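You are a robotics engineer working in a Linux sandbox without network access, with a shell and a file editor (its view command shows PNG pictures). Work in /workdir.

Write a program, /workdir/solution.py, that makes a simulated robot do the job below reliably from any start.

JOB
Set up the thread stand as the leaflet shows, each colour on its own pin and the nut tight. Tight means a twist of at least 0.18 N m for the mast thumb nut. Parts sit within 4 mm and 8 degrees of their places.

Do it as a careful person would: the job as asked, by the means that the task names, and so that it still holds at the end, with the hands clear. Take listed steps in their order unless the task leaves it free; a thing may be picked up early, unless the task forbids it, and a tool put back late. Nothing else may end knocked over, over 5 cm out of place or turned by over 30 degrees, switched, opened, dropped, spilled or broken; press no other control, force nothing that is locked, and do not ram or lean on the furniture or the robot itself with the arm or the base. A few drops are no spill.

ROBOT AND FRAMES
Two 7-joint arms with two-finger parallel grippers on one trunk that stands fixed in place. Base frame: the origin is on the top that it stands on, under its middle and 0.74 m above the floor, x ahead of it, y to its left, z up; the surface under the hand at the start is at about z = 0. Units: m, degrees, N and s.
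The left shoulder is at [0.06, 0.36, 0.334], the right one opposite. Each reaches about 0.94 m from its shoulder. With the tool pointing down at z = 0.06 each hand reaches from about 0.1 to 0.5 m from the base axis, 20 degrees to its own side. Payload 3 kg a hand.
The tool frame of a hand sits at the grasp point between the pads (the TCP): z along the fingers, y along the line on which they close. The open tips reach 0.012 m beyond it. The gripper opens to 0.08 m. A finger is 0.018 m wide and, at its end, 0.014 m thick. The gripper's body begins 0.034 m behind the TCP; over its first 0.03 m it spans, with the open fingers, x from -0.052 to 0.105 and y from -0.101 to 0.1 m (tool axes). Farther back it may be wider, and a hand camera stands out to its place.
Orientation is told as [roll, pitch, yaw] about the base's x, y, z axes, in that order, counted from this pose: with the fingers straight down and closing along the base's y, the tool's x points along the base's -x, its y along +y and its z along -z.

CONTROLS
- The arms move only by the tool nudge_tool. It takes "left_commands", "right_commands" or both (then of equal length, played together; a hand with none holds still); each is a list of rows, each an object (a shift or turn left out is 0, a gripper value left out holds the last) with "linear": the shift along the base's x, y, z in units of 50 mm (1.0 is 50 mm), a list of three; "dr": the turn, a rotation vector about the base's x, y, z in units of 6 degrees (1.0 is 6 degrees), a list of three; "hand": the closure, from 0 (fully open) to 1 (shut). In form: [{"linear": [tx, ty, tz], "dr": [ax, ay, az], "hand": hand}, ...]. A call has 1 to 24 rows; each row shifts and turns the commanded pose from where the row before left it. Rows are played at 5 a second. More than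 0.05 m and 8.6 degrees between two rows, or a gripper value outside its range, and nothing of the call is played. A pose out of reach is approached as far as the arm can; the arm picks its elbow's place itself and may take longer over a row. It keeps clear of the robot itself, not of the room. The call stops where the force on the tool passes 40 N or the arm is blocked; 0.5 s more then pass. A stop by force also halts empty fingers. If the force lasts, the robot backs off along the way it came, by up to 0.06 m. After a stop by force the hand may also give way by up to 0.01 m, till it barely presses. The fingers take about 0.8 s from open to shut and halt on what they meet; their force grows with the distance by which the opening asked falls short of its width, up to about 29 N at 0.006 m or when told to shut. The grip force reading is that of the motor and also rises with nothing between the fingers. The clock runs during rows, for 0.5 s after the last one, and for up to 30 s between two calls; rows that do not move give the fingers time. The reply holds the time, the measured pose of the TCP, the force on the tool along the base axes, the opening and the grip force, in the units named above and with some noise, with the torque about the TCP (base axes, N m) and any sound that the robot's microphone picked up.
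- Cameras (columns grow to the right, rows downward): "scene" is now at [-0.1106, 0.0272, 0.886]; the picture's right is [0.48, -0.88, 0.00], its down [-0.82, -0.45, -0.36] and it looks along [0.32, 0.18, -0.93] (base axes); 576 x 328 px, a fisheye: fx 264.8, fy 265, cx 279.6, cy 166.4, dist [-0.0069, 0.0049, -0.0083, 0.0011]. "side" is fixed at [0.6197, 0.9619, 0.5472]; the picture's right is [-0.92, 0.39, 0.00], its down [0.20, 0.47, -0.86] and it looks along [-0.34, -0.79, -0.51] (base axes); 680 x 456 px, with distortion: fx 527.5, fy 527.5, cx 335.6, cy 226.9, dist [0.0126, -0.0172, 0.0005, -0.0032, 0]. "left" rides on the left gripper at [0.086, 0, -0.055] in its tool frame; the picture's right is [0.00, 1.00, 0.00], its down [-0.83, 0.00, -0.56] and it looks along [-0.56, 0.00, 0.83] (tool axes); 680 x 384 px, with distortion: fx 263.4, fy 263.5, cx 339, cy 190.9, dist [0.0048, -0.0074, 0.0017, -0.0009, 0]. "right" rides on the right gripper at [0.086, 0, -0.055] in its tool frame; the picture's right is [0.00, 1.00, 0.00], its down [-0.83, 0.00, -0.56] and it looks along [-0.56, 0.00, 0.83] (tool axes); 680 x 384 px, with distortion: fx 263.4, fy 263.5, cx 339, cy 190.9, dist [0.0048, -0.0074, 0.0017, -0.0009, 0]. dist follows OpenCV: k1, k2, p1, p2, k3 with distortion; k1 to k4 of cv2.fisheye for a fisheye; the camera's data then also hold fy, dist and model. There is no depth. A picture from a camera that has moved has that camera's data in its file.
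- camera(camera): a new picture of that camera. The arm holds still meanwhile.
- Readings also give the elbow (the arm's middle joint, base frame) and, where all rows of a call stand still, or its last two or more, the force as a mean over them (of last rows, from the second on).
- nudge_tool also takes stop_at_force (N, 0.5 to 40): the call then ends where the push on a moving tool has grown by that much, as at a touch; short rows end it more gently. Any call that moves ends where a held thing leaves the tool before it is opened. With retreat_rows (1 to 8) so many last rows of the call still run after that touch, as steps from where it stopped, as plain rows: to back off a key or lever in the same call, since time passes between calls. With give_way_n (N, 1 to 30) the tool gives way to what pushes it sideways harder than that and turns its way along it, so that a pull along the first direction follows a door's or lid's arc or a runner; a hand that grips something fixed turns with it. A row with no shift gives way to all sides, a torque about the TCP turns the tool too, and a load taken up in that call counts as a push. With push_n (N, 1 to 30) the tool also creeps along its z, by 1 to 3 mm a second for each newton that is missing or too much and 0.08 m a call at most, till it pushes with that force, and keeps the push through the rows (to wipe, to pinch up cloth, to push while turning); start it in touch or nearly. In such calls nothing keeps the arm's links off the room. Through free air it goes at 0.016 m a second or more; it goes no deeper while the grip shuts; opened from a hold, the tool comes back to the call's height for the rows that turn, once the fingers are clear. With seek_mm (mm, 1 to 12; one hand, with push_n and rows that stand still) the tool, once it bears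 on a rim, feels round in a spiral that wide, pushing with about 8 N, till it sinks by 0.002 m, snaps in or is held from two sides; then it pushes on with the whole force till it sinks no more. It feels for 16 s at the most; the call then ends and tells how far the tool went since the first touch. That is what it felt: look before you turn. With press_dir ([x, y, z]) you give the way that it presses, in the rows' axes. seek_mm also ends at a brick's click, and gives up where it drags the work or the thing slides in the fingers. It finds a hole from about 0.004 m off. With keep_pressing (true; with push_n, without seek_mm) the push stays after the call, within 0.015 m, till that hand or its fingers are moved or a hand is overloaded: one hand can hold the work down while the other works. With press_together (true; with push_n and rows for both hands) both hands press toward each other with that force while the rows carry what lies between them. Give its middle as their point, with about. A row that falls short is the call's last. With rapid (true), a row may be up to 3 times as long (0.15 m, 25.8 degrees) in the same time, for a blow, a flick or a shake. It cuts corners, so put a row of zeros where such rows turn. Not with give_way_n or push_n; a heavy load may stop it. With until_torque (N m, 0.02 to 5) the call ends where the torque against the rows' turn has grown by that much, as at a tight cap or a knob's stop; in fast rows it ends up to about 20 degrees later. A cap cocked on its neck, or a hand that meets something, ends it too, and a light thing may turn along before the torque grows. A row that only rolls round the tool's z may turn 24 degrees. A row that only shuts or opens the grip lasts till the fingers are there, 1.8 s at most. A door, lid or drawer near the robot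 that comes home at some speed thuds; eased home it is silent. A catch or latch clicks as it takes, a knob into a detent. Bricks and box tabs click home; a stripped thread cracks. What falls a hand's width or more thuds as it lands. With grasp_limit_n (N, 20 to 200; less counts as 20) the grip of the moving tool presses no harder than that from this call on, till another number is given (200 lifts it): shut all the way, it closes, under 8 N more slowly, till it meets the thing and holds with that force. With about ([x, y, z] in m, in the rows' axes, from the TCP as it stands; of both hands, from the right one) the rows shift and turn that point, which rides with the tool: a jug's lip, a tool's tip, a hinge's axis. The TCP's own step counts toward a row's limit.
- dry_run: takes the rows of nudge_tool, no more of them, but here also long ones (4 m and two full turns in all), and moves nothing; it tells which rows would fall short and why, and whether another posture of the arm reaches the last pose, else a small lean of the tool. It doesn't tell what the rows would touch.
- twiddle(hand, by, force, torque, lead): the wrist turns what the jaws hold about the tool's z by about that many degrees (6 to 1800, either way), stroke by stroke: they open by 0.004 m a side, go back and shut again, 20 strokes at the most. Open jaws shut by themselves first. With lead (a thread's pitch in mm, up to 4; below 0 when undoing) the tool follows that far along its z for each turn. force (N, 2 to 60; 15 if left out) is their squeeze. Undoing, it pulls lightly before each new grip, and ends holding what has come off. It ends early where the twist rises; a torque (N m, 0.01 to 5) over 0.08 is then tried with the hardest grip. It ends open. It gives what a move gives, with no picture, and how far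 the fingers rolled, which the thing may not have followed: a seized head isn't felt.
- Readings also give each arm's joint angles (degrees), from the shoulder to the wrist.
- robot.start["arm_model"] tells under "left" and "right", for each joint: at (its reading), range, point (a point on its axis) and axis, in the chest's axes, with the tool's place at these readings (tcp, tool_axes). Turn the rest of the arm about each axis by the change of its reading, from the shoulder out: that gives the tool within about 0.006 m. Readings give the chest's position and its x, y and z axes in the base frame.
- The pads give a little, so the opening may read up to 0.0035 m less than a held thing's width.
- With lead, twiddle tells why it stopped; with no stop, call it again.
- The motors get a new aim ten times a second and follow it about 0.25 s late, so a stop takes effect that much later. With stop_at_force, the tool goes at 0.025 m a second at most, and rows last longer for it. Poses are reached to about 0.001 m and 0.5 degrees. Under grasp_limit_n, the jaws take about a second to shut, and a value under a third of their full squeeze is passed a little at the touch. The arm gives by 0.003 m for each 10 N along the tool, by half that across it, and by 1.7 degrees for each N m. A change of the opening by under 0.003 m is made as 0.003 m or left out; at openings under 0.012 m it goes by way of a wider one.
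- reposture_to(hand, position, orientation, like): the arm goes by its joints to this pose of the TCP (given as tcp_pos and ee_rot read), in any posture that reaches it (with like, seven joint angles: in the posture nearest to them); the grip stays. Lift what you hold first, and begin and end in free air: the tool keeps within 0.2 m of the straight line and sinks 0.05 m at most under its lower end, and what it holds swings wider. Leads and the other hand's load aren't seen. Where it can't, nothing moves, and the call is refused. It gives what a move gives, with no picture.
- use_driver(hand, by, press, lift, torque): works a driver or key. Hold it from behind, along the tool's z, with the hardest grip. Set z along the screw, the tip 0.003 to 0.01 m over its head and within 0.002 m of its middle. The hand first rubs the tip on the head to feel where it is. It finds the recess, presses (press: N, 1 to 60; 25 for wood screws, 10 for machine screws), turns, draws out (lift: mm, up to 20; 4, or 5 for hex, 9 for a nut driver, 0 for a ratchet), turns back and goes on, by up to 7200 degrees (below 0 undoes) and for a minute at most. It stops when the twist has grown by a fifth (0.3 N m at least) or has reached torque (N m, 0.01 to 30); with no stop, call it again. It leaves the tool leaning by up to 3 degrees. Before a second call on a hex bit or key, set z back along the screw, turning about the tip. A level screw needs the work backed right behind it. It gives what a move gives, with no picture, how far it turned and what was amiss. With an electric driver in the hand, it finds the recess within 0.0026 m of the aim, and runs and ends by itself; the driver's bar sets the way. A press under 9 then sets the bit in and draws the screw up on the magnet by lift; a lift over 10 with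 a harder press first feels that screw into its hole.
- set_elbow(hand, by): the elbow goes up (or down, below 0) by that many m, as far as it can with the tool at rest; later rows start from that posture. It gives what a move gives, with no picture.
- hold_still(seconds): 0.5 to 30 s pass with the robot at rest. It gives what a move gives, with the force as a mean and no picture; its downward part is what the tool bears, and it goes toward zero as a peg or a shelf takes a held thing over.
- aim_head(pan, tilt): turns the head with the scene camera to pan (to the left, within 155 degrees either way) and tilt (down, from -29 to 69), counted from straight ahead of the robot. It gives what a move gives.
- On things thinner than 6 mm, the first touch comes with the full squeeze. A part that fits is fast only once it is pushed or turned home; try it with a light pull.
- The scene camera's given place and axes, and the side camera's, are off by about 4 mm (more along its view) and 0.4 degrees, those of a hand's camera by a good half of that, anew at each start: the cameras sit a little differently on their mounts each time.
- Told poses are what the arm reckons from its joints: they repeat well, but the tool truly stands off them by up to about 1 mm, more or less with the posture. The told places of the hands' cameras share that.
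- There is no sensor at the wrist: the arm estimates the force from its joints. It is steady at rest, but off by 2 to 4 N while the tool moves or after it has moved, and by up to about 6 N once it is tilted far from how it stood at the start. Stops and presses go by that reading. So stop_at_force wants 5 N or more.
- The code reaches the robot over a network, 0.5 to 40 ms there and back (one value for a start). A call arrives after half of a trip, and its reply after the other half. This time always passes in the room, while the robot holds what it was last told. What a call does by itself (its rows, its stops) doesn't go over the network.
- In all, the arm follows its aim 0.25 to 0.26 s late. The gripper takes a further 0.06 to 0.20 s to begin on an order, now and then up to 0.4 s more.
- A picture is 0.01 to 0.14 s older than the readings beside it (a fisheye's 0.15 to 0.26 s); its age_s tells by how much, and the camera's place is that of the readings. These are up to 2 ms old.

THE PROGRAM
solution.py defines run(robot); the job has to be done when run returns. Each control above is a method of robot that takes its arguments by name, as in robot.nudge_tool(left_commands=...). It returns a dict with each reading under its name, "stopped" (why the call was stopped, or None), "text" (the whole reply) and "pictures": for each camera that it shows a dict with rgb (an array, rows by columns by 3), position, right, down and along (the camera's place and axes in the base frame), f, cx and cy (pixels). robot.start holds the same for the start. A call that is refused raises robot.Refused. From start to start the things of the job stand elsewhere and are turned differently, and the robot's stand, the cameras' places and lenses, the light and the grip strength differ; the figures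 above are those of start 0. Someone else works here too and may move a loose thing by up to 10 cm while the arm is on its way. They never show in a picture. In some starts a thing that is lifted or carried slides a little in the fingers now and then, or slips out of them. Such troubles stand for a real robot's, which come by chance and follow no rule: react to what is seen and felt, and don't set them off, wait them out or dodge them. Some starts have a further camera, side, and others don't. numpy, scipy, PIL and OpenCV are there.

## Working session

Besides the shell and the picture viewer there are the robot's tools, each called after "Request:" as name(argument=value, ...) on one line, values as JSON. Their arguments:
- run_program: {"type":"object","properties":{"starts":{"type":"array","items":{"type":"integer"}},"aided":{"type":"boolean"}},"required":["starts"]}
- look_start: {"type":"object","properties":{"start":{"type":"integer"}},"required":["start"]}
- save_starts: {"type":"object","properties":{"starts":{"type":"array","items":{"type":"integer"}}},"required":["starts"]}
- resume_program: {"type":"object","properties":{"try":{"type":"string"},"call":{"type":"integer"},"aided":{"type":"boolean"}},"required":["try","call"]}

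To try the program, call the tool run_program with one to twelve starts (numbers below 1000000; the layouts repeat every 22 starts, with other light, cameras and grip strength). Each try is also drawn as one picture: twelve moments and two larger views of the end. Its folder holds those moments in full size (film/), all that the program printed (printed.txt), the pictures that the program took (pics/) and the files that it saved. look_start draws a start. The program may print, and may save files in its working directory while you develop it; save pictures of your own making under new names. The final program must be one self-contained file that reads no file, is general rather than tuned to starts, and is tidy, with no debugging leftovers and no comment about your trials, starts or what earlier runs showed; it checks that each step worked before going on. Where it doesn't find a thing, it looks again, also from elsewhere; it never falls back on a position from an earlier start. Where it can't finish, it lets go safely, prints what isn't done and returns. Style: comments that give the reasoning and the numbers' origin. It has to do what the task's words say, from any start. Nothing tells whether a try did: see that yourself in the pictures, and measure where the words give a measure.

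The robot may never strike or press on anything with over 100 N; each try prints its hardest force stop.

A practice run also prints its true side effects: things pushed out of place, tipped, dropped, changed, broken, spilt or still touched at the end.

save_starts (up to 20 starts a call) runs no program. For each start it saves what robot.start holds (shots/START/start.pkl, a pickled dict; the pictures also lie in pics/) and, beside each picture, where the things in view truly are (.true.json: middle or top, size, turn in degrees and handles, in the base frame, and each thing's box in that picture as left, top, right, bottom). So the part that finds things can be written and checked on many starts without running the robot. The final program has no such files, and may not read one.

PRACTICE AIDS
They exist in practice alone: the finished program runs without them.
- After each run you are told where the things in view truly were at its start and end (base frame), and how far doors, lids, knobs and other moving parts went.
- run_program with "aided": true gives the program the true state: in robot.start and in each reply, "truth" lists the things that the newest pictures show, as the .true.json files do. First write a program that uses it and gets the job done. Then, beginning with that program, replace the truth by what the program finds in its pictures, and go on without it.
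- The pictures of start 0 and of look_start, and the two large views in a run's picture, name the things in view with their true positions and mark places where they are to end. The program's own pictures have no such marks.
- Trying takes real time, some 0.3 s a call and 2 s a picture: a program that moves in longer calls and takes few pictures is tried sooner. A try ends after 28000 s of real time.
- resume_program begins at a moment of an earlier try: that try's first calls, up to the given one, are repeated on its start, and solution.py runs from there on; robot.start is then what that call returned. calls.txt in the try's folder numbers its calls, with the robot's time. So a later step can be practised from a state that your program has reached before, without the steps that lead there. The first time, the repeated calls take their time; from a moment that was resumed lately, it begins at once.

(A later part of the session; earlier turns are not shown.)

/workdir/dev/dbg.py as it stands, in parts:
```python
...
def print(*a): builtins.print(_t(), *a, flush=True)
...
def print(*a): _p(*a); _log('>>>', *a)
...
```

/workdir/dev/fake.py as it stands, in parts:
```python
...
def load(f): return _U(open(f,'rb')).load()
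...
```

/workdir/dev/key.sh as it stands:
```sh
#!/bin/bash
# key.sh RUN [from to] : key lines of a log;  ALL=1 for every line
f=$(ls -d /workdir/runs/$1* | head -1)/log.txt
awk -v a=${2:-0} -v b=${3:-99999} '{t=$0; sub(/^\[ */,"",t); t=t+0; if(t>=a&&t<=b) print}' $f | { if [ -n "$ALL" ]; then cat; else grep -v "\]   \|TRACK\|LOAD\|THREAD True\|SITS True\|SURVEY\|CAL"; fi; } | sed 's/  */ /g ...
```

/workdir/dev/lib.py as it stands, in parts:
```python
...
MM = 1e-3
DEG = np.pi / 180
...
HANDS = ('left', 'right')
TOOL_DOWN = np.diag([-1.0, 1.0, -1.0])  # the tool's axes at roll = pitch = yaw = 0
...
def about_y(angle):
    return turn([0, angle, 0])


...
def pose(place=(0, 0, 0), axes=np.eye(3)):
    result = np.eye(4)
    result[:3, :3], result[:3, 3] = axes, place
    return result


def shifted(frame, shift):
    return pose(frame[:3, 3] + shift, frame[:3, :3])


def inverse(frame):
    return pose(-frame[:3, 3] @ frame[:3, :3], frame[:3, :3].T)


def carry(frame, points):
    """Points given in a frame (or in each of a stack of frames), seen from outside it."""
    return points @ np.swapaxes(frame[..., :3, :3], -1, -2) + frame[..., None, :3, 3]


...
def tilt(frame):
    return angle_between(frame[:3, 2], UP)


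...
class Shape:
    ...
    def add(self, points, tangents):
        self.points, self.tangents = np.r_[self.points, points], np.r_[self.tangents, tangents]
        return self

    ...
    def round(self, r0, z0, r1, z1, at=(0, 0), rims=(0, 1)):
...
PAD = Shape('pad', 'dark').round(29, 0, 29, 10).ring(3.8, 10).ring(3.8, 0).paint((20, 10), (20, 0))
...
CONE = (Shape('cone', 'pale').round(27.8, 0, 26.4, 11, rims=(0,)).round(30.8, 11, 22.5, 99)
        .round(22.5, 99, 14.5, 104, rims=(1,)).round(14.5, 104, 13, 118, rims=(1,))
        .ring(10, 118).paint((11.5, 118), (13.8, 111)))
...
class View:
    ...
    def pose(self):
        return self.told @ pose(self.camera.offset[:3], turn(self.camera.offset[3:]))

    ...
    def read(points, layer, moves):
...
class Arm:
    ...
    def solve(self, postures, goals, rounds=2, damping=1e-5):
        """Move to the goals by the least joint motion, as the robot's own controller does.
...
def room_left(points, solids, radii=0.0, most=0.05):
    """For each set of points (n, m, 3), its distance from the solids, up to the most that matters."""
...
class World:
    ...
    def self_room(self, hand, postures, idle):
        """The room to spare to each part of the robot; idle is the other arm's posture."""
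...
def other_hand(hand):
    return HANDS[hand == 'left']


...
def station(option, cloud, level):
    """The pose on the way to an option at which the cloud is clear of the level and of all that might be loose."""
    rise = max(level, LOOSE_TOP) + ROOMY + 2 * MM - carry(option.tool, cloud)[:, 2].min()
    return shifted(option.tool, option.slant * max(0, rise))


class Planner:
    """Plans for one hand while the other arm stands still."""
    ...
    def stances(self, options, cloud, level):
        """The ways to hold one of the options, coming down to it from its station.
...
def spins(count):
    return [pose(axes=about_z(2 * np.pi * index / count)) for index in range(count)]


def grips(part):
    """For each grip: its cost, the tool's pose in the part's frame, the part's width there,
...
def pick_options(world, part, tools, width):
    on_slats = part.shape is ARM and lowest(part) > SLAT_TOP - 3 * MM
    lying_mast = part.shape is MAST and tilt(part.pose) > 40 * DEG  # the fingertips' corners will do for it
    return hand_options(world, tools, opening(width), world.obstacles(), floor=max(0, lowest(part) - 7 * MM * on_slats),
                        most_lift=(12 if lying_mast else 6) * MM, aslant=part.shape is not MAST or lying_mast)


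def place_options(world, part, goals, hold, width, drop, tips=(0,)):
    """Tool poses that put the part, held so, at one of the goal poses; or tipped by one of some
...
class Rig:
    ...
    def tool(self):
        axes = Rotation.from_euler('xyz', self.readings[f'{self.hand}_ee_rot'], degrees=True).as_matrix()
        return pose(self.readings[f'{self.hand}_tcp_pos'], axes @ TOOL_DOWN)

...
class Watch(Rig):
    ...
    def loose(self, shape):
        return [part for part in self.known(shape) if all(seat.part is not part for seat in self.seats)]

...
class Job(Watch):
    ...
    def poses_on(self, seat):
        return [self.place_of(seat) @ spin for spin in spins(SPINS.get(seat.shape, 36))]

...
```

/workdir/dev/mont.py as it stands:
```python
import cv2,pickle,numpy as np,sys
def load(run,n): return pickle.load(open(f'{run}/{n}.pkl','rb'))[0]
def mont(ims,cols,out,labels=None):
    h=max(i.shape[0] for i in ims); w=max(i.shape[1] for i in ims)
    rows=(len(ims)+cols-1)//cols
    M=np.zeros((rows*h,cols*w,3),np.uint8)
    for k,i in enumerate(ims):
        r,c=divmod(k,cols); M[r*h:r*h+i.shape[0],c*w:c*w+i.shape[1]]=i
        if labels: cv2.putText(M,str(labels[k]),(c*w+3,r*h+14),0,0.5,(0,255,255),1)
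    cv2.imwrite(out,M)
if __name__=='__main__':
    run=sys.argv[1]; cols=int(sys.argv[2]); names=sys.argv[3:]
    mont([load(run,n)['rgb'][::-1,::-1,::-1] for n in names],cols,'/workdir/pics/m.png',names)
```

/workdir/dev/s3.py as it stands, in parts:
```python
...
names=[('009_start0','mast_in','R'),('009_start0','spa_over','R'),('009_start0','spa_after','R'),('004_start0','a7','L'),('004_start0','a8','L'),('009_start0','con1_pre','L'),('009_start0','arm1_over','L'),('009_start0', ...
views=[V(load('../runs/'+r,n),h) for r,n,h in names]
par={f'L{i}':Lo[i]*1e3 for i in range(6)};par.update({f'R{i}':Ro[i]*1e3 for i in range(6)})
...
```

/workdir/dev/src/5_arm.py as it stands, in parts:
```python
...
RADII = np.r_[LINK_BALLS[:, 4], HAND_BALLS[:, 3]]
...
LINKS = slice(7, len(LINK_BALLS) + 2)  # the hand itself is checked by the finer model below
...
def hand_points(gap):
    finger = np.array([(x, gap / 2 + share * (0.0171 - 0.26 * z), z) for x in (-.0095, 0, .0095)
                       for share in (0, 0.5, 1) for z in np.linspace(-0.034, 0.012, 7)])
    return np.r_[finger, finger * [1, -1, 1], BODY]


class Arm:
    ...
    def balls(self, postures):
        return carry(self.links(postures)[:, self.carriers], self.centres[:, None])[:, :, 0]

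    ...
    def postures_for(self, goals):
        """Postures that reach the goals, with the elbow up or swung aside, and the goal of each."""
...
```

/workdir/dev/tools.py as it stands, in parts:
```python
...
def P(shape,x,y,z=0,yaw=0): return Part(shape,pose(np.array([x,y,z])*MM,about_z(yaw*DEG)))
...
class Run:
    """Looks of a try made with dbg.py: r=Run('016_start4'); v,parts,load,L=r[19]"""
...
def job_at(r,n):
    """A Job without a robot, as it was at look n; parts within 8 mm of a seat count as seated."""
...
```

```bash
cd /workdir/dev; cat > /tmp/s84.py <<'EOF'
from tools import *
r=Run('031_start84')
j=job_at(r,44);j.hand='left';j.tried=Counter();j.parked={}
f=open(r.dir+'/postures.pkl','rb');P_=[]
try:
    while True: P_.append(pickle.load(f))
except EOFError: pass
h,q,o,_,_=P_[118];j.parked={h:q,other_hand(h):o}
h2=[p for p in P_[:118] if p[0]=='right'][-1];j.parked['left']=h2[2]
j.posture=lambda hand:j.parked[hand]
j.world.parts=[p for p in j.world.parts if not (tilt(p.pose)>15*DEG)]
j.world.parts+=[P(PAD,108,-205,.5),P(CONE,108,222,.5)]
seat=[s for s in j.seats if not s.part][0]
p=j.loose(PAD)[0]
EOF
cat > /tmp/a.py <<'EOF'
exec(open('/tmp/s84.py').read())
for cost,hold,width,tools in grips(p):
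    takes=pick_options(j.world,p,tools,width)
    puts=place_options(j.world,p,j.poses_on(seat),hold,width,seat.drop)
    print('lean',round(np.degrees(np.arcsin(hold[0,2]))),'takes',len(takes),'puts',len(puts),[round(np.degrees(np.arctan2(-o.tool[1,0],-o.tool[0,0]))) for o in takes])
    if not takes: continue
    for hand in HANDS:
        arm=j.world.arms[hand];qs,which=arm.postures_for(np.array([o.tool for o in takes]))
        if len(qs)==0: print('   ',hand,'no ik');continue
        pl=Planner(j.world,hand,j.parked[other_hand(hand)],p)
        rooms=np.r_[j.world.self_room(hand,qs,pl.idle),[room_left(arm.balls(qs)[:,LINKS],np.r_[pl.solids,j.world.floors],RADII[LINKS])-5*MM]]
        k=rooms.min(0).argmax();cloud=np.r_[hand_points(width)[::5],carry(inverse(hold),p.shape.bulk)]
        print('   ',hand,len(qs),'best rooms',(rooms[:,k]*1e3).round(),'n ok',(rooms.min(0)>0).sum(),'q',np.degrees(qs[k]).round(),'stances',len(pl.stances(takes,cloud,0)))
EOF
export OMP_NUM_THREADS=1; PYTHONPATH=$PYTHONPATH:. python3 /tmp/a.py; sed -n 1,129p src/5_arm.py | grep -v "^$" | head -70
```

```text
lean 0 takes 36 puts 36 [0, 10, 20, 30, 40, 50, 60, 70, 80, 90, 100, 110, 120, 130, 140, 150, 160, 170, -180, -170, -160, -150, -140, -130, -120, -110, -100, -90, -80, -70, -60, -50, -40, -30, -20, -10]
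    left 160 best rooms [355. -73.  79. -70.  45.] n ok 0 q [-62.  67. -29.  66.  33.  55. 195.] stances 0
    right no ik
lean -10 takes 72 puts 36 [0, 0, 10, 10, 20, 20, 30, 30, 40, 40, 50, 50, 60, 60, 70, 70, 80, 80, 90, 90, 100, 100, 110, 110, 120, 120, 130, 130, 140, 140, 150, 150, 160, 160, 170, 170, -180, -180, -170, -170, -160, -160, -150, -150, -140, -140, -130, -130, -120, -120, -110, -110, -100, -100, -90, -90, -80, -80, -70, -70, -60, -60, -50, -50, -40, -40, -30, -30, -20, -20, -10, -10]
    left 322 best rooms [351. -48.  71. -40.  35.] n ok 0 q [ -59.   66.  -30.   69.   23.   50. -107.] stances 0
    right no ik
lean 10 takes 72 puts 32 [0, 0, 10, 10, 20, 20, 30, 30, 40, 40, 50, 50, 60, 60, 70, 70, 80, 80, 90, 90, 100, 100, 110, 110, 120, 120, 130, 130, 140, 140, 150, 150, 160, 160, 170, 170, -180, -180, -170, -170, -160, -160, -150, -150, -140, -140, -130, -130, -120, -120, -110, -110, -100, -100, -90, -90, -80, -80, -70, -70, -60, -60, -50, -50, -40, -40, -30, -30, -20, -20, -10, -10]
    left 316 best rooms [349. -45.  83. -36.  26.] n ok 0 q [-58.  64. -29.  73.  24.  44.  52.] stances 0
    right no ik
lean -20 takes 72 puts 34 [0, 0, 10, 10, 20, 20, 30, 30, 40, 40, 50, 50, 60, 60, 70, 70, 80, 80, 90, 90, 100, 100, 110, 110, 120, 120, 130, 130, 140, 140, 150, 150, 160, 160, 170, 170, -180, -180, -170, -170, -160, -160, -150, -150, -140, -140, -130, -130, -120, -120, -110, -110, -100, -100, -90, -90, -80, -80, -70, -70, -60, -60, -50, -50, -40, -40, -30, -30, -20, -20, -10, -10]
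    left 216 best rooms [346. -19.  66. -22.  35.] n ok 0 q [ -52.   66.  -35.   75.   17.   42. -110.] stances 0
    right no ik
lean 20 takes 66 puts 24 [0, 0, 10, 10, 20, 20, 30, 30, 40, 40, 50, 50, 60, 60, 70, 70, 80, 80, 90, 90, 100, 100, 110, 110, 120, 120, 130, 130, 170, 170, -180, -180, -170, -170, -160, -160, -150, -150, -140, -140, -130, -130, -120, -120, -110, -110, -100, -100, -90, -90, -80, -80, -70, -70, -60, -60, -50, -50, -40, -40, -30, -30, -20, -20, -10, -10]
    left 220 best rooms [346. -19.  66. -17.  21.] n ok 0 q [-52.  66. -35.  75.  17.  42.  70.] stances 0
    right no ik
lean -32 takes 72 puts 34 [0, 0, 10, 10, 20, 20, 30, 30, 40, 40, 50, 50, 60, 60, 70, 70, 80, 80, 90, 90, 100, 100, 110, 110, 120, 120, 130, 130, 140, 140, 150, 150, 160, 160, 170, 170, -180, -180, -170, -170, -160, -160, -150, -150, -140, -140, -130, -130, -120, -120, -110, -110, -100, -100, -90, -90, -80, -80, -70, -70, -60, -60, -50, -50, -40, -40, -30, -30, -20, -20, -10, -10]
    left 178 best rooms [335.   2.  70. -16.  37.] n ok 0 q [-50.  66. -35.  77.  -0.  38. -95.] stances 0
    right no ik
lean 32 takes 42 puts 24 [0, 0, 10, 10, 20, 20, 30, 30, 40, 40, 50, 50, 60, 60, -170, -170, -130, -130, -120, -120, -110, -110, -100, -100, -90, -90, -80, -80, -70, -70, -60, -60, -50, -50, -40, -40, -30, -30, -20, -20, -10, -10]
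    left 160 best rooms [343.   0.  33.  -0.  10.] n ok 0 q [-54.  72. -34.  62.   1.  57. 101.] stances 0
    right no ik
lean -45 takes 57 puts 30 [40, 40, 50, 50, 60, 60, 70, 70, 80, 80, 90, 90, 100, 100, 110, 110, 120, 120, 130, 130, 140, 140, 150, 150, 160, 160, 170, 170, -180, -180, -170, -170, -160, -160, -150, -150, -140, -140, -130, -130, -120, -120, -110, -110, -100, -100, -90, -90, -70, -70, -60, -60, -50, -50, -40, -30, -30]
    left 128 best rooms [312.   5. 115. -21.  25.] n ok 0 q [-53.  63. -30.  83. -36.  30. -74.] stances 0
    right 18 best rooms [  5. 459. 485. -13.  -7.] n ok 0 q [ 13.  16. -32. 170.  42.  47. -13.] stances 0
lean 45 takes 0 puts 19 []
lean -60 takes 0 puts 16 []
lean 60 takes 0 puts 6 []
# ---------------------------------------------------------------------- arms
# Balls that wrap the links: (joint that carries it, x, y, z from the shoulder, radius), with all
# joints at 0 and so the arm straight up. They follow the arm's published outline.
LINK_BALLS = np.array([
    (0, 0, 0, -.17, .06), (0, 0, -.02, -.09, .06), (0, 0, -.07, 0, .06), (1, 0, .07, 0, .06),
    (1, 0, 0, 0, .06), (1, 0, .025, .08, .06), (1, 0, 0, .15, .06), (2, 0, 0, .21, .058),
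    (2, .035, .015, .265, .06), (2, .0825, .055, .316, .058), (3, .0825, -.055, .316, .058),
    (3, .0825, 0, .316, .058), (3, .035, -.015, .37, .06), (3, 0, 0, .42, .058),
    (4, 0, 0, .47, .058), (4, 0, .045, .52, .052), (4, 0, .08, .58, .04), (4, 0, .085, .64, .042),
    (4, 0, .075, .70, .056), (5, 0, .01, .70, .055), (5, -.045, 0, .70, .052),
    (5, -.088, 0, .665, .05), (5, -.088, 0, .715, .05)])
# The same for the flange and, roughly, the hand: (x, y, z, radius) in the tool's frame.
HAND_BALLS = np.array([
    (0, 0, -.135, .047), (0, .06, -.125, .034), (0, -.066, -.067, .04), (0, -.022, -.067, .04),
    (0, .022, -.067, .04), (0, .066, -.067, .04), (.086, 0, -.062, .022), (.055, 0, -.08, .015),
    (-.03, 0, -.065, .028), (0, -.045, -.01, .022), (0, .045, -.01, .022)])
RADII = np.r_[LINK_BALLS[:, 4], HAND_BALLS[:, 3]]
TRUNK, MOVING, WRIST, WRIST_CENTRE = slice(0, 8), slice(2, None), slice(17, None), 19  # of these balls
LINKS = slice(7, len(LINK_BALLS) + 2)  # the hand itself is checked by the finer model below
def shell(low, high, spacing):
    """Points on a box: close together on the side of the fingers, wider apart on the others."""
    def grid(gap):
        lines = [np.linspace(a, b, int(np.ceil((b - a) / gap)) + 1) for a, b in zip(low, high)]
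        return np.stack(np.meshgrid(*lines), axis=-1).reshape(-1, 3)
    fine, coarse = grid(spacing), grid(1.5 * spacing)
    walls = (coarse[:, :2] == low[:2]).any(axis=1) | (coarse[:, :2] == high[:2]).any(axis=1)
    return np.r_[fine[fine[:, 2] == high[2]], coarse[walls & (coarse[:, 2] < high[2])]]
# The palm, its hub, the rear block, the camera's strut and the camera, as felt against a pin, plus
# 2 mm. The points are too close for a pin to pass between.
BODY = np.r_[shell((-.022, -.102, -.095), (.022, .102, -.034), .007),
             shell((-.032, -.035, -.11), (.032, .035, -.05), .009),
             shell((-.054, -.022, -.095), (-.034, .022, -.043), .009),
             shell((.034, -.012, -.095), (.074, .012, -.068), .009),
             shell((.074, -.02, -.09), (.106, .02, -.053), .009)]
def hand_points(gap):
    finger = np.array([(x, gap / 2 + share * (0.0171 - 0.26 * z), z) for x in (-.0095, 0, .0095)
                       for share in (0, 0.5, 1) for z in np.linspace(-0.034, 0.012, 7)])
    return np.r_[finger, finger * [1, -1, 1], BODY]
class Arm:
    """The kinematics of an arm. Postures are arrays (n, 7), with the same signs for both arms."""
    def __init__(self, model, chest):
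        points, axes = carry(chest, np.array(model['point'])), unit(np.array(model['axis'])) @ chest[:3, :3].T
        self.set_axes(points, axes)
        links = self.links(-np.radians([model['at']]))[0]
        axes = np.einsum('jab,jb->ja', links[:, :3, :3], axes)
        self.signs = np.where(axes[:, 2] < -0.9, -1, 1)  # one arm counts its rolling joints the other way
        self.set_axes(carry(links, points[:, None])[:, 0], axes * self.signs[:, None])
        self.limits = np.sort(np.radians(model['range']) * self.signs[:, None], axis=1).T
        tool = pose(model['tcp'], turn(turn_of(np.array(model['tool_axes']).T)))
        self.tool = links[-1] @ chest @ tool
        self.shoulder = np.r_[self.points[0, :2], self.points[1, 2]]
        self.carriers = np.r_[LINK_BALLS[:, 0], np.full(len(HAND_BALLS), 6)].astype(int)
        self.centres = np.r_[LINK_BALLS[:, 1:4] + self.shoulder, carry(self.tool, HAND_BALLS[:, :3])]
    def set_axes(self, points, axes):
        self.points, self.axes = points, axes
        self.screws = np.zeros((7, 4, 4))
        self.screws[:, :3, :3] = np.cross(np.eye(3), axes[:, None])
        self.screws[:, :3, 3] = np.cross(points, axes)
    def links(self, postures):
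        angles = postures[..., None, None]
        links = np.eye(4) + np.sin(angles) * self.screws + (1 - np.cos(angles)) * (self.screws @ self.screws)
        for joint in range(1, 7):
            links[:, joint] = links[:, joint - 1] @ links[:, joint]
        return links
    def tools(self, postures):
        return self.links(postures)[:, -1] @ self.tool
    def balls(self, postures):
        return carry(self.links(postures)[:, self.carriers], self.centres[:, None])[:, :, 0]
    def solve(self, postures, goals, rounds=2, damping=1e-5):
        """Move to the goals by the least joint motion, as the robot's own controller does.
```

```bash
cd /workdir/dev; cat > /tmp/a.py <<'EOF'
exec(open('/tmp/s84.py').read())
w=j.world;res=[]
for fn in sorted(glob.glob('/workdir/runs/0[23]*/postures.pkl')):
    f=open(fn,'rb');L=[]
    try:
        while True: L.append(pickle.load(f))
    except Exception: pass
    s=int(fn.split('start')[-1].split('/')[0])
    for h,q,o,g,what in L:
        res.append((fn[14:25],h,what,(w.self_room(h,q[None],o)[:,0]*1e3),np.degrees(q)))
for c in range(4):
    ok=sorted([x for x in res if x[2]=='ok'],key=lambda x:x[3][c])[:200]
    seen=set();print('cat',c)
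    for x in ok:
        if (x[0],x[1]) not in seen and len(seen)<4: seen.add((x[0],x[1]));print('  ',x[0],x[1],x[3].round(),x[4].round())
print('bad')
for x in res:
    if x[2]!='ok' and x[0]>='026': print('  ',x[0],x[1],x[2],x[3].round(),x[4].round())
print(sed:=open('src/5_arm.py').read().split('def solve')[1][:3000])
EOF
export OMP_NUM_THREADS=1; PYTHONPATH=$PYTHONPATH:. python3 /tmp/a.py
```

```text
cat 0
   024_start69 right [ 12. 479. 517.  52.] [-47.  12.  28. 165. -55.   7.  84.]
   030_start76 left [ 17. 457. 470.  52.] [ -7. -58.  -0. 167.  -2.  90.  -6.]
   024_start69 left [ 18. 457. 471.  52.] [ -7. -57.  -0. 167.  -2.  90.  -6.]
   030_start76 right [ 18. 457. 416.  52.] [ -7. -57.  -0. 167.  -2.  90.  -6.]
cat 1
   024_start68 left [340.  -0.  23.  52.] [-64.  47.  -9.  84.  17.  18. -13.]
   031_start87 left [340.   1.  61.  10.] [-47.  62. -36.  83.  17.  35.  74.]
   024_start66 right [303.   2.  49.  52.] [  50.   40.   24.   95.  -24.   69. -187.]
   030_start76 right [259.   5. 130.  43.] [ 66.   2.  18. 136.  30.  36. -86.]
cat 2
   030_start75 right [326.  34.   2.  52.] [ 41.  40.  35.  87.  -3.  56. -81.]
   031_start86 right [320.  22.   3.  52.] [ 35.  45.  46.  86. -14.  56. -73.]
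   031_start81 right [334.  35.   7.  52.] [ 55.  37.  15.  88.  14.  51. -80.]
   030_start78 left [335.  20.   8.  52.] [-44.  39. -33.  94.  24.  55.  75.]
cat 3
   031_start87 left [343.   5.  78.  -4.] [-49.  66. -35.  80.  17.  33.  74.]
   024_start67 left [322.  12. 101.   5.] [-48.  53. -31.  96.   8.  42. 104.]
   024_start69 right [210.  18. 108.   6.] [ 24. -10.  59. 138.  12.  48. -86.]
   030_start91 right [214.  46. 106.   8.] [ 25.  -9.  58. 137.  10.  48.   6.]
bad
   030_start75 right refused [329.  84.  14.  52.] [  47.   29.   31.   78.  -11.   80. -134.]
   030_start75 right refused [321.  67.  30.  52.] [  38.   32.   42.   82.  -18.   83. -131.]
   030_start75 right refused [310.  -1.  42.  52.] [  45.   28.   37.   90.  -23.   92. -145.]
   030_start76 right refused [233.  10. 130.  13.] [ 56.  14.  30. 132. -11.  37.  -5.]
   030_start76 right refused [232.  10. 130.  13.] [ 56.  14.  31. 131. -12.  37. -15.]
   031_start85 right refused [236.   4. 102.  52.] [  31.   -6.   46.  131.   -2.   41. -123.]
   031_start86 right refused [289.   5.  93.  52.] [ 73.   7.  -0. 115.  -0.  58.  93.]
(self, postures, goals, rounds=2, damping=1e-5):
        """Move to the goals by the least joint motion, as the robot's own controller does.

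        Returns the postures and whether each got there with 3 degrees to spare at every joint.
        """
        for left in range(rounds, -1, -1):
            links = self.links(postures)
            tools = links[:, -1] @ self.tool
            error = np.c_[goals[..., :3, 3] - tools[:, :3, 3],
                          turn_of(goals[..., :3, :3] @ tools[:, :3, :3].swapaxes(1, 2))]
            if left == 0:
                spare = np.minimum(postures - self.limits[0], self.limits[1] - postures).min(axis=1)
                return postures, (np.linalg.norm(error, axis=1) < 2 * MM) & (spare > 3 * DEG)
            axes = np.einsum('njab,jb->nja', links[..., :3, :3], self.axes)
            levers = tools[:, None, :3, 3] - carry(links, self.points[:, None])[:, :, 0]
            effect = np.concatenate([np.cross(axes, levers), axes], axis=2)
            step = (effect @ np.linalg.solve(effect.swapaxes(1, 2) @ effect + damping * np.eye(6), error[..., None]))[..., 0]
            step /= np.maximum(1, abs(step).max(axis=1, keepdims=True) / 0.5)
            postures = np.clip(postures + step, *self.limits)

    def postures_for(self, goals):
        """Postures that reach the goals, with the elbow up or swung aside, and the goal of each."""
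        wrists = goals[:, :3, 3] - 0.2 * goals[:, :3, 2] - self.shoulder
        bearing, far = np.arctan2(wrists[:, 1], wrists[:, 0]), np.hypot(wrists[:, 0], wrists[:, 1])
        seeds = []
        for swing in np.array([0, -35, 35, -70, 70]) * DEG:
            seed = np.tile(np.radians([0, 0, 0, 0, 0, 60, 0.0]), (len(goals), 1))
            seed[:, 0], seed[:, 1], seed[:, 2], seed[:, 3] = bearing - swing, 2 * far - 0.7, swing, 3.3 - 2.4 * far
            seed = np.clip(seed, *self.limits)
            swung = self.tools(seed)[:, :3, :3].swapaxes(1, 2) @ goals[:, :3, :3]
            roll = np.arctan2(swung[:, 1, 0] - swung[:, 0, 1], swung[:, 0, 0] + swung[:, 1, 1])
            middle = self.limits[:, 6].mean()
            seed[:, 6] = (roll - middle + np.pi) % (2 * np.pi) - np.pi + middle
            seeds.append(np.clip(seed, *self.limits))
        which = np.tile(np.arange(len(goals)), len(seeds))
        postures, reached = self.solve(np.concatenate(seeds), goals[which], rounds=16, damping=1e-3)
        return postures[reached], which[reached]

    def strain(self, postures):
        """A cost: an elbow swung aside, a joint near its end, a stretched arm."""
        spare = np.minimum(postures - self.limits[0], self.limits[1] - postures)
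        return (0.5 * postures[:, 2] ** 2 + 0.3 * postures[:, 4] ** 2 + ramp(spare, 20 * DEG, 0).sum(axis=1)
                + 2 * ramp(postures[:, 3], 75 * DEG, 35 * DEG))
```

```bash
cd /workdir/dev; cat > /tmp/a.py <<'EOF'
exec(open('/tmp/s84.py').read())
for lean in (-45,-39,-32,26,32,38):
  for shift in (0,7):
    hold=pose([0,0,.014],about_y(lean*DEG)@TOOL_DOWN);hold=shifted(hold,np.array([np.sign(lean)*shift*MM,0,0]));width=.058
    takes=pick_options(j.world,p,[p.pose@s@hold for s in spins(36)],width)
    if not takes: print(lean,'no takes');continue
    cloud=np.r_[hand_points(width)[::5],carry(inverse(hold),p.shape.bulk)]
    for hand in HANDS:
        arm=j.world.arms[hand];tools=np.array([o.tool for o in takes]);tops=np.array([station(o,cloud,0) for o in takes])
        qs,which=arm.postures_for(tools)
        if len(qs)==0: continue
        rng=np.random.default_rng(0);qs=np.concatenate([qs]+[qs+rng.normal(size=qs.shape)*.25 for _ in range(4)]);which=np.tile(which,5)
        qs,ok=arm.solve(np.clip(qs,*arm.limits),tools[which],rounds=8);qs,which=qs[ok],which[ok]
        pl=Planner(j.world,hand,j.parked[other_hand(hand)],p);R=[];q=qs
        for sh in (0,.33,.66,1):
            q,ok=arm.solve(q,(tools+sh*(tops-tools))[which],rounds=4)
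            R.append(np.where(ok,np.r_[j.world.self_room(hand,q,pl.idle),[room_left(arm.balls(q)[:,LINKS],np.r_[pl.solids,j.world.floors],RADII[LINKS])-5*MM]],-1))
        R=np.array(R);k=R.min((0,1)).argmax();o=takes[which[k]]
        print(lean,shift,hand,'low',(R[0,:,k]*1e3).round(),'top',(R[-1,:,k]*1e3).round(),'q',np.degrees(qs[k]).round(),'slant',o.slant.round(1),'best low only',(R[0].min(0).max()*1e3).round())
EOF
export OMP_NUM_THREADS=1; PYTHONPATH=$PYTHONPATH:. python3 /tmp/a.py
```

```text
-45 no takes
-45 no takes
-39 no takes
-39 no takes
-32 0 left low [348.   7.  33.  -0.  10.] top [345. -23. -26.  17.  31.] q [-50.  75. -42.  62.  11.  57.  97.] slant [0. 0. 1.] best low only -0.0
-32 7 left low [313. -14. 107. -24.  24.] top [287.  21.  62.  52.  45.] q [-60.  58. -22.  87. -24.  22.  82.] slant [0.4 0.5 1. ] best low only 6.0
26 0 left low [338. -11.  66. -18.  37.] top [329.  14.  19.  52.  45.] q [ -54.   65.  -31.   76.    4.   39. -100.] slant [0.4 0.2 1. ] best low only -18.0
26 7 left low [337.  -6.  65. -13.  40.] top [328.  21.  20.  52.  45.] q [ -53.   64.  -32.   77.    4.   39. -100.] slant [0.4 0.2 1. ] best low only -13.0
32 0 left low [335.   2.  70. -16.  37.] top [325.  44.  28.  52.  42.] q [-50.  66. -35.  77.  -0.  38. -95.] slant [0.5 0.3 1. ] best low only -16.0
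32 7 left low [335.   8.  70. -10.  36.] top [325.  50.  30.  52.  42.] q [-49.  66. -35.  78.  -0.  38. -94.] slant [0.5 0.3 1. ] best low only -10.0
38 0 left low [315.  -7.  99. -22.  34.] top [294.  52.  57.  52.  44.] q [-57.  61. -25.  82. -30.  30. -83.] slant [0.6 0.5 1. ] best low only -22.0
38 7 left low [314.  -3. 100. -17.  30.] top [293.  58.  59.  52.  38.] q [-57.  60. -25.  83. -30.  30. -82.] slant [0.6 0.5 1. ] best low only -17.0
```

```bash
cd /workdir/dev; grep "PLAN" ../runs/02[4-9]*/log.txt ../runs/03*/log.txt | grep "s0\.[0-5]" | grep -v "start8[234]\|start73" | sed 's/  */ /g; s/..\/runs\///; s/log.txt.*PLAN//' | cut -c1-110; grep -h "MAST" ../runs/031*/log.txt | sed 's/.*MAST//; s/  */ /g' | cut -c1-100; grep -n "FOUND" src/*.py | cut -c1-150; for s in 70 86 87; do ./key.sh 031_start$s | grep -B2 -A2 "changed\|not where"; done
```

```text
024_start66/ right mast [ 483. -147.2 9.4] tilt 0.1 yaw 0.0 s0.59 -> mast cost 3.5
024_start67/ right mast [ 483.5 -244.3 9.9] tilt 0.0 yaw -0.1 s0.48 -> mast cost 3.5
024_start67/ right nut [ 500.1 -297.8 10.7] tilt 13.7 yaw 2.7 s0.57 -> STAGE cost 6.8
024_start68/ right nut [ 359.9 -265.5 27.4] tilt 170.6 yaw 149.9 s0.58 -> STAGE cost 6.3
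024_start68/ right nut [ 355.5 -259. 9. ] tilt 0.0 yaw -0.1 s0.58 -> STAGE cost 3.9
024_start69/ right mast [ 485.2 -345.7 8. ] tilt 0.0 yaw 0.0 s0.56 -> mast cost 3.5
030_start72/ right mast [ 483.2 -294.4 8.3] tilt 0.1 yaw -0.0 s0.58 -> mast cost 3.5
030_start72/ right nut [ 352.6 -197.8 20.8] tilt 83.7 yaw 23.4 s0.46 -> STAGE cost 9.0
030_start74/ right mast [ 483.9 -443.9 8.5] tilt 0.1 yaw 0.0 s0.51 -> mast cost 3.9
030_start76/ right mast [ 488.6 -341.7 9.3] tilt 0.0 yaw -0.0 s0.52 -> mast cost 3.8
030_start77/ right mast [ 486. -292.8 10.4] tilt 0.1 yaw 0.0 s0.55 -> mast cost 3.5
030_start78/ right mast [ 485.1 -246.9 7.6] tilt 0.0 yaw -0.0 s0.58 -> mast cost 3.5
 [('mast [ 482.4 -145.7 9.3] tilt 0.1 yaw -0.0 s0.81', 'ERR [-0.4 -0.7 1.3] tt 0 ty -90.0')]
 [('mast [ 482.1 -244.9 10.2] tilt 0.1 yaw 0.0 s0.70', 'ERR [-0.7 0.2 2.2] tt 0 ty -90.0')]
 [('mast [ 484.2 -245.2 7.6] tilt 0.0 yaw 0.0 s0.70', 'ERR [ 1.2 -0.2 -0.4] tt 0 ty -90.0')]
 [('mast [ 482.4 -444.6 7.9] tilt 0.2 yaw 0.0 s0.82', 'ERR [-0.3 0.3 -0.1] tt 0 ty -90.0')]
 [('mast [ 483.4 -143.9 10.3] tilt 0.1 yaw 0.0 s0.69', 'ERR [0.4 1.3 2.3] tt 0 ty -90.0')]
 [('mast [ 484.4 -443.3 8.6] tilt 0.1 yaw -0.0 s0.86', 'ERR [1.2 1.7 0.6] tt 0 ty -90.0')]
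 [('mast [ 482.7 -244.5 8.8] tilt 0.0 yaw -0.0 s0.70', 'ERR [-0.3 0.4 0.8] tt 0 ty -90.0')]
 [('mast [ 433. -344.5 8.8] tilt 0.0 yaw -0.0 s0.74', 'ERR [-0. 0.6 0.8] tt 0 ty -90.0')]
 [('mast [ 482.5 -295.5 7.4] tilt 0.0 yaw -0.0 s0.83', 'ERR [-0.5 -0.5 -0.6] tt 0 ty -90.0')]
 [('mast [ 482.6 -144.2 8.7] tilt 0.1 yaw -0.0 s0.70', 'ERR [-0.4 0.9 0.7] tt 0 ty -90.0')]
 [('mast [ 482. -345.9 10.8] tilt 0.1 yaw 0.0 s0.78', 'ERR [-0.9 -0.7 2.8] tt 0 ty -90.0')]
 [('mast [ 483.1 -444.4 9. ] tilt 0.1 yaw 0.0 s0.85', 'ERR [0.3 0.5 1. ] tt 0 ty -90.0')]
src/4_search.py:12:FOUND, SURE = 0.42, 0.65  # a part's support is 0.5 to 0.95; clutter reaches 0.3, rarely 0.6
src/4_search.py:136:            if (score > FOUND and shown > min(1.15, 0.5 * len(own)) and rests and not overlap(part, taken)
src/9b_job.py:312:                if part.score < FOUND:
[ 436.3 61 c241 p52] PLAN left holder [485.9 -60.8 8.4] tilt 0.0 yaw -0.1 s0.89 -> holder for green cost 2.2
[ 459.8 62 c254 p54] MOVED holder [394.1 -49.6 8.5] tilt 1.3 yaw 0.0 s0.80 by 92
[ 459.8 62 c254 p54] >>> Once more: things have changed round a holder.
[ 459.8 65 c254 p54] PLAN left holder [394.1 -49.6 8.5] tilt 1.3 yaw 0.0 s0.80 -> holder for green cost 1.7
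[ 479.7 65 c262 p56] TOOK holder [394.9 -49.3 123.4] tilt 0.1 yaw 0.1 s0.80 gap 35.1 lean 0
[ 338.4 77 c173 p39] TOOK pad [ 137.1 -226.5 145.3] tilt 0.1 yaw 0.1 s0.93 gap 47.1 lean 20
[ 363.1 79 c188 p42] PLAN right holder [376.3 -16.4 9.3] tilt 0.1 yaw -0.1 s0.95 -> holder for black cost 2.0
[ 382.2 80 c199 p44] >>> Once more: a holder is not where it was.
[ 395.2 82 c210 p47] PLAN right holder [485.6 -61.3 9.3] tilt 0.0 yaw -0.1 s0.90 -> holder for black cost 2.9
[ 416.2 82 c220 p49] TOOK holder [484.7 -61.7 123.5] tilt 0.1 yaw -0.2 s0.71 gap 34.5 lean 0
[ 287.6 75 c147 p35] TOOK pad [ 255.9 -287.7 146.2] tilt 0.2 yaw 0.4 s0.90 gap 47.0 lean 10
[ 312.8 79 c163 p38] PLAN right pad [ 202. -378.8 9.8] tilt 0.0 yaw -0.1 s0.70 -> pad for khaki cost 13.3
[ 324.1 79 c170 p39] >>> Once more: things have changed round a pad.
[ 324.1 82 c170 p39] PLAN left pad [ 205.3 -379.6 8.6] tilt 11.3 yaw -0.1 s0.92 -> pad for khaki cost 12.6
[ 342.1 82 c178 p41] MOVED nut [ 292. -350.7 8.9] tilt 0.1 yaw 0.2 s0.83 by 4
--
[ 503.5 94 c262 p56] TOOK holder [ 472.5 -392.9 115.5] tilt 0.4 yaw -0.1 s0.85 gap 32.0 lean 10
[ 532.5 100 c279 p59] PLAN left holder [ 300.9 -429.8 10.3] tilt 16.7 yaw -0.1 s0.81 -> holder for khaki cost 10.9
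[ 555.8 100 c291 p61] >>> Once more: things have changed round a holder.
[ 555.8 104 c291 p61] PLAN left holder [ 303. -431. 6.1] tilt 17.5 yaw 0.0 s0.83 -> holder for khaki cost 14.4
[ 583.9 104 c302 p63] TOOK holder [ 286.5 -367.3 129.6] tilt 17.7 yaw -0.4 s0.76 gap 35.8 lean 45
```

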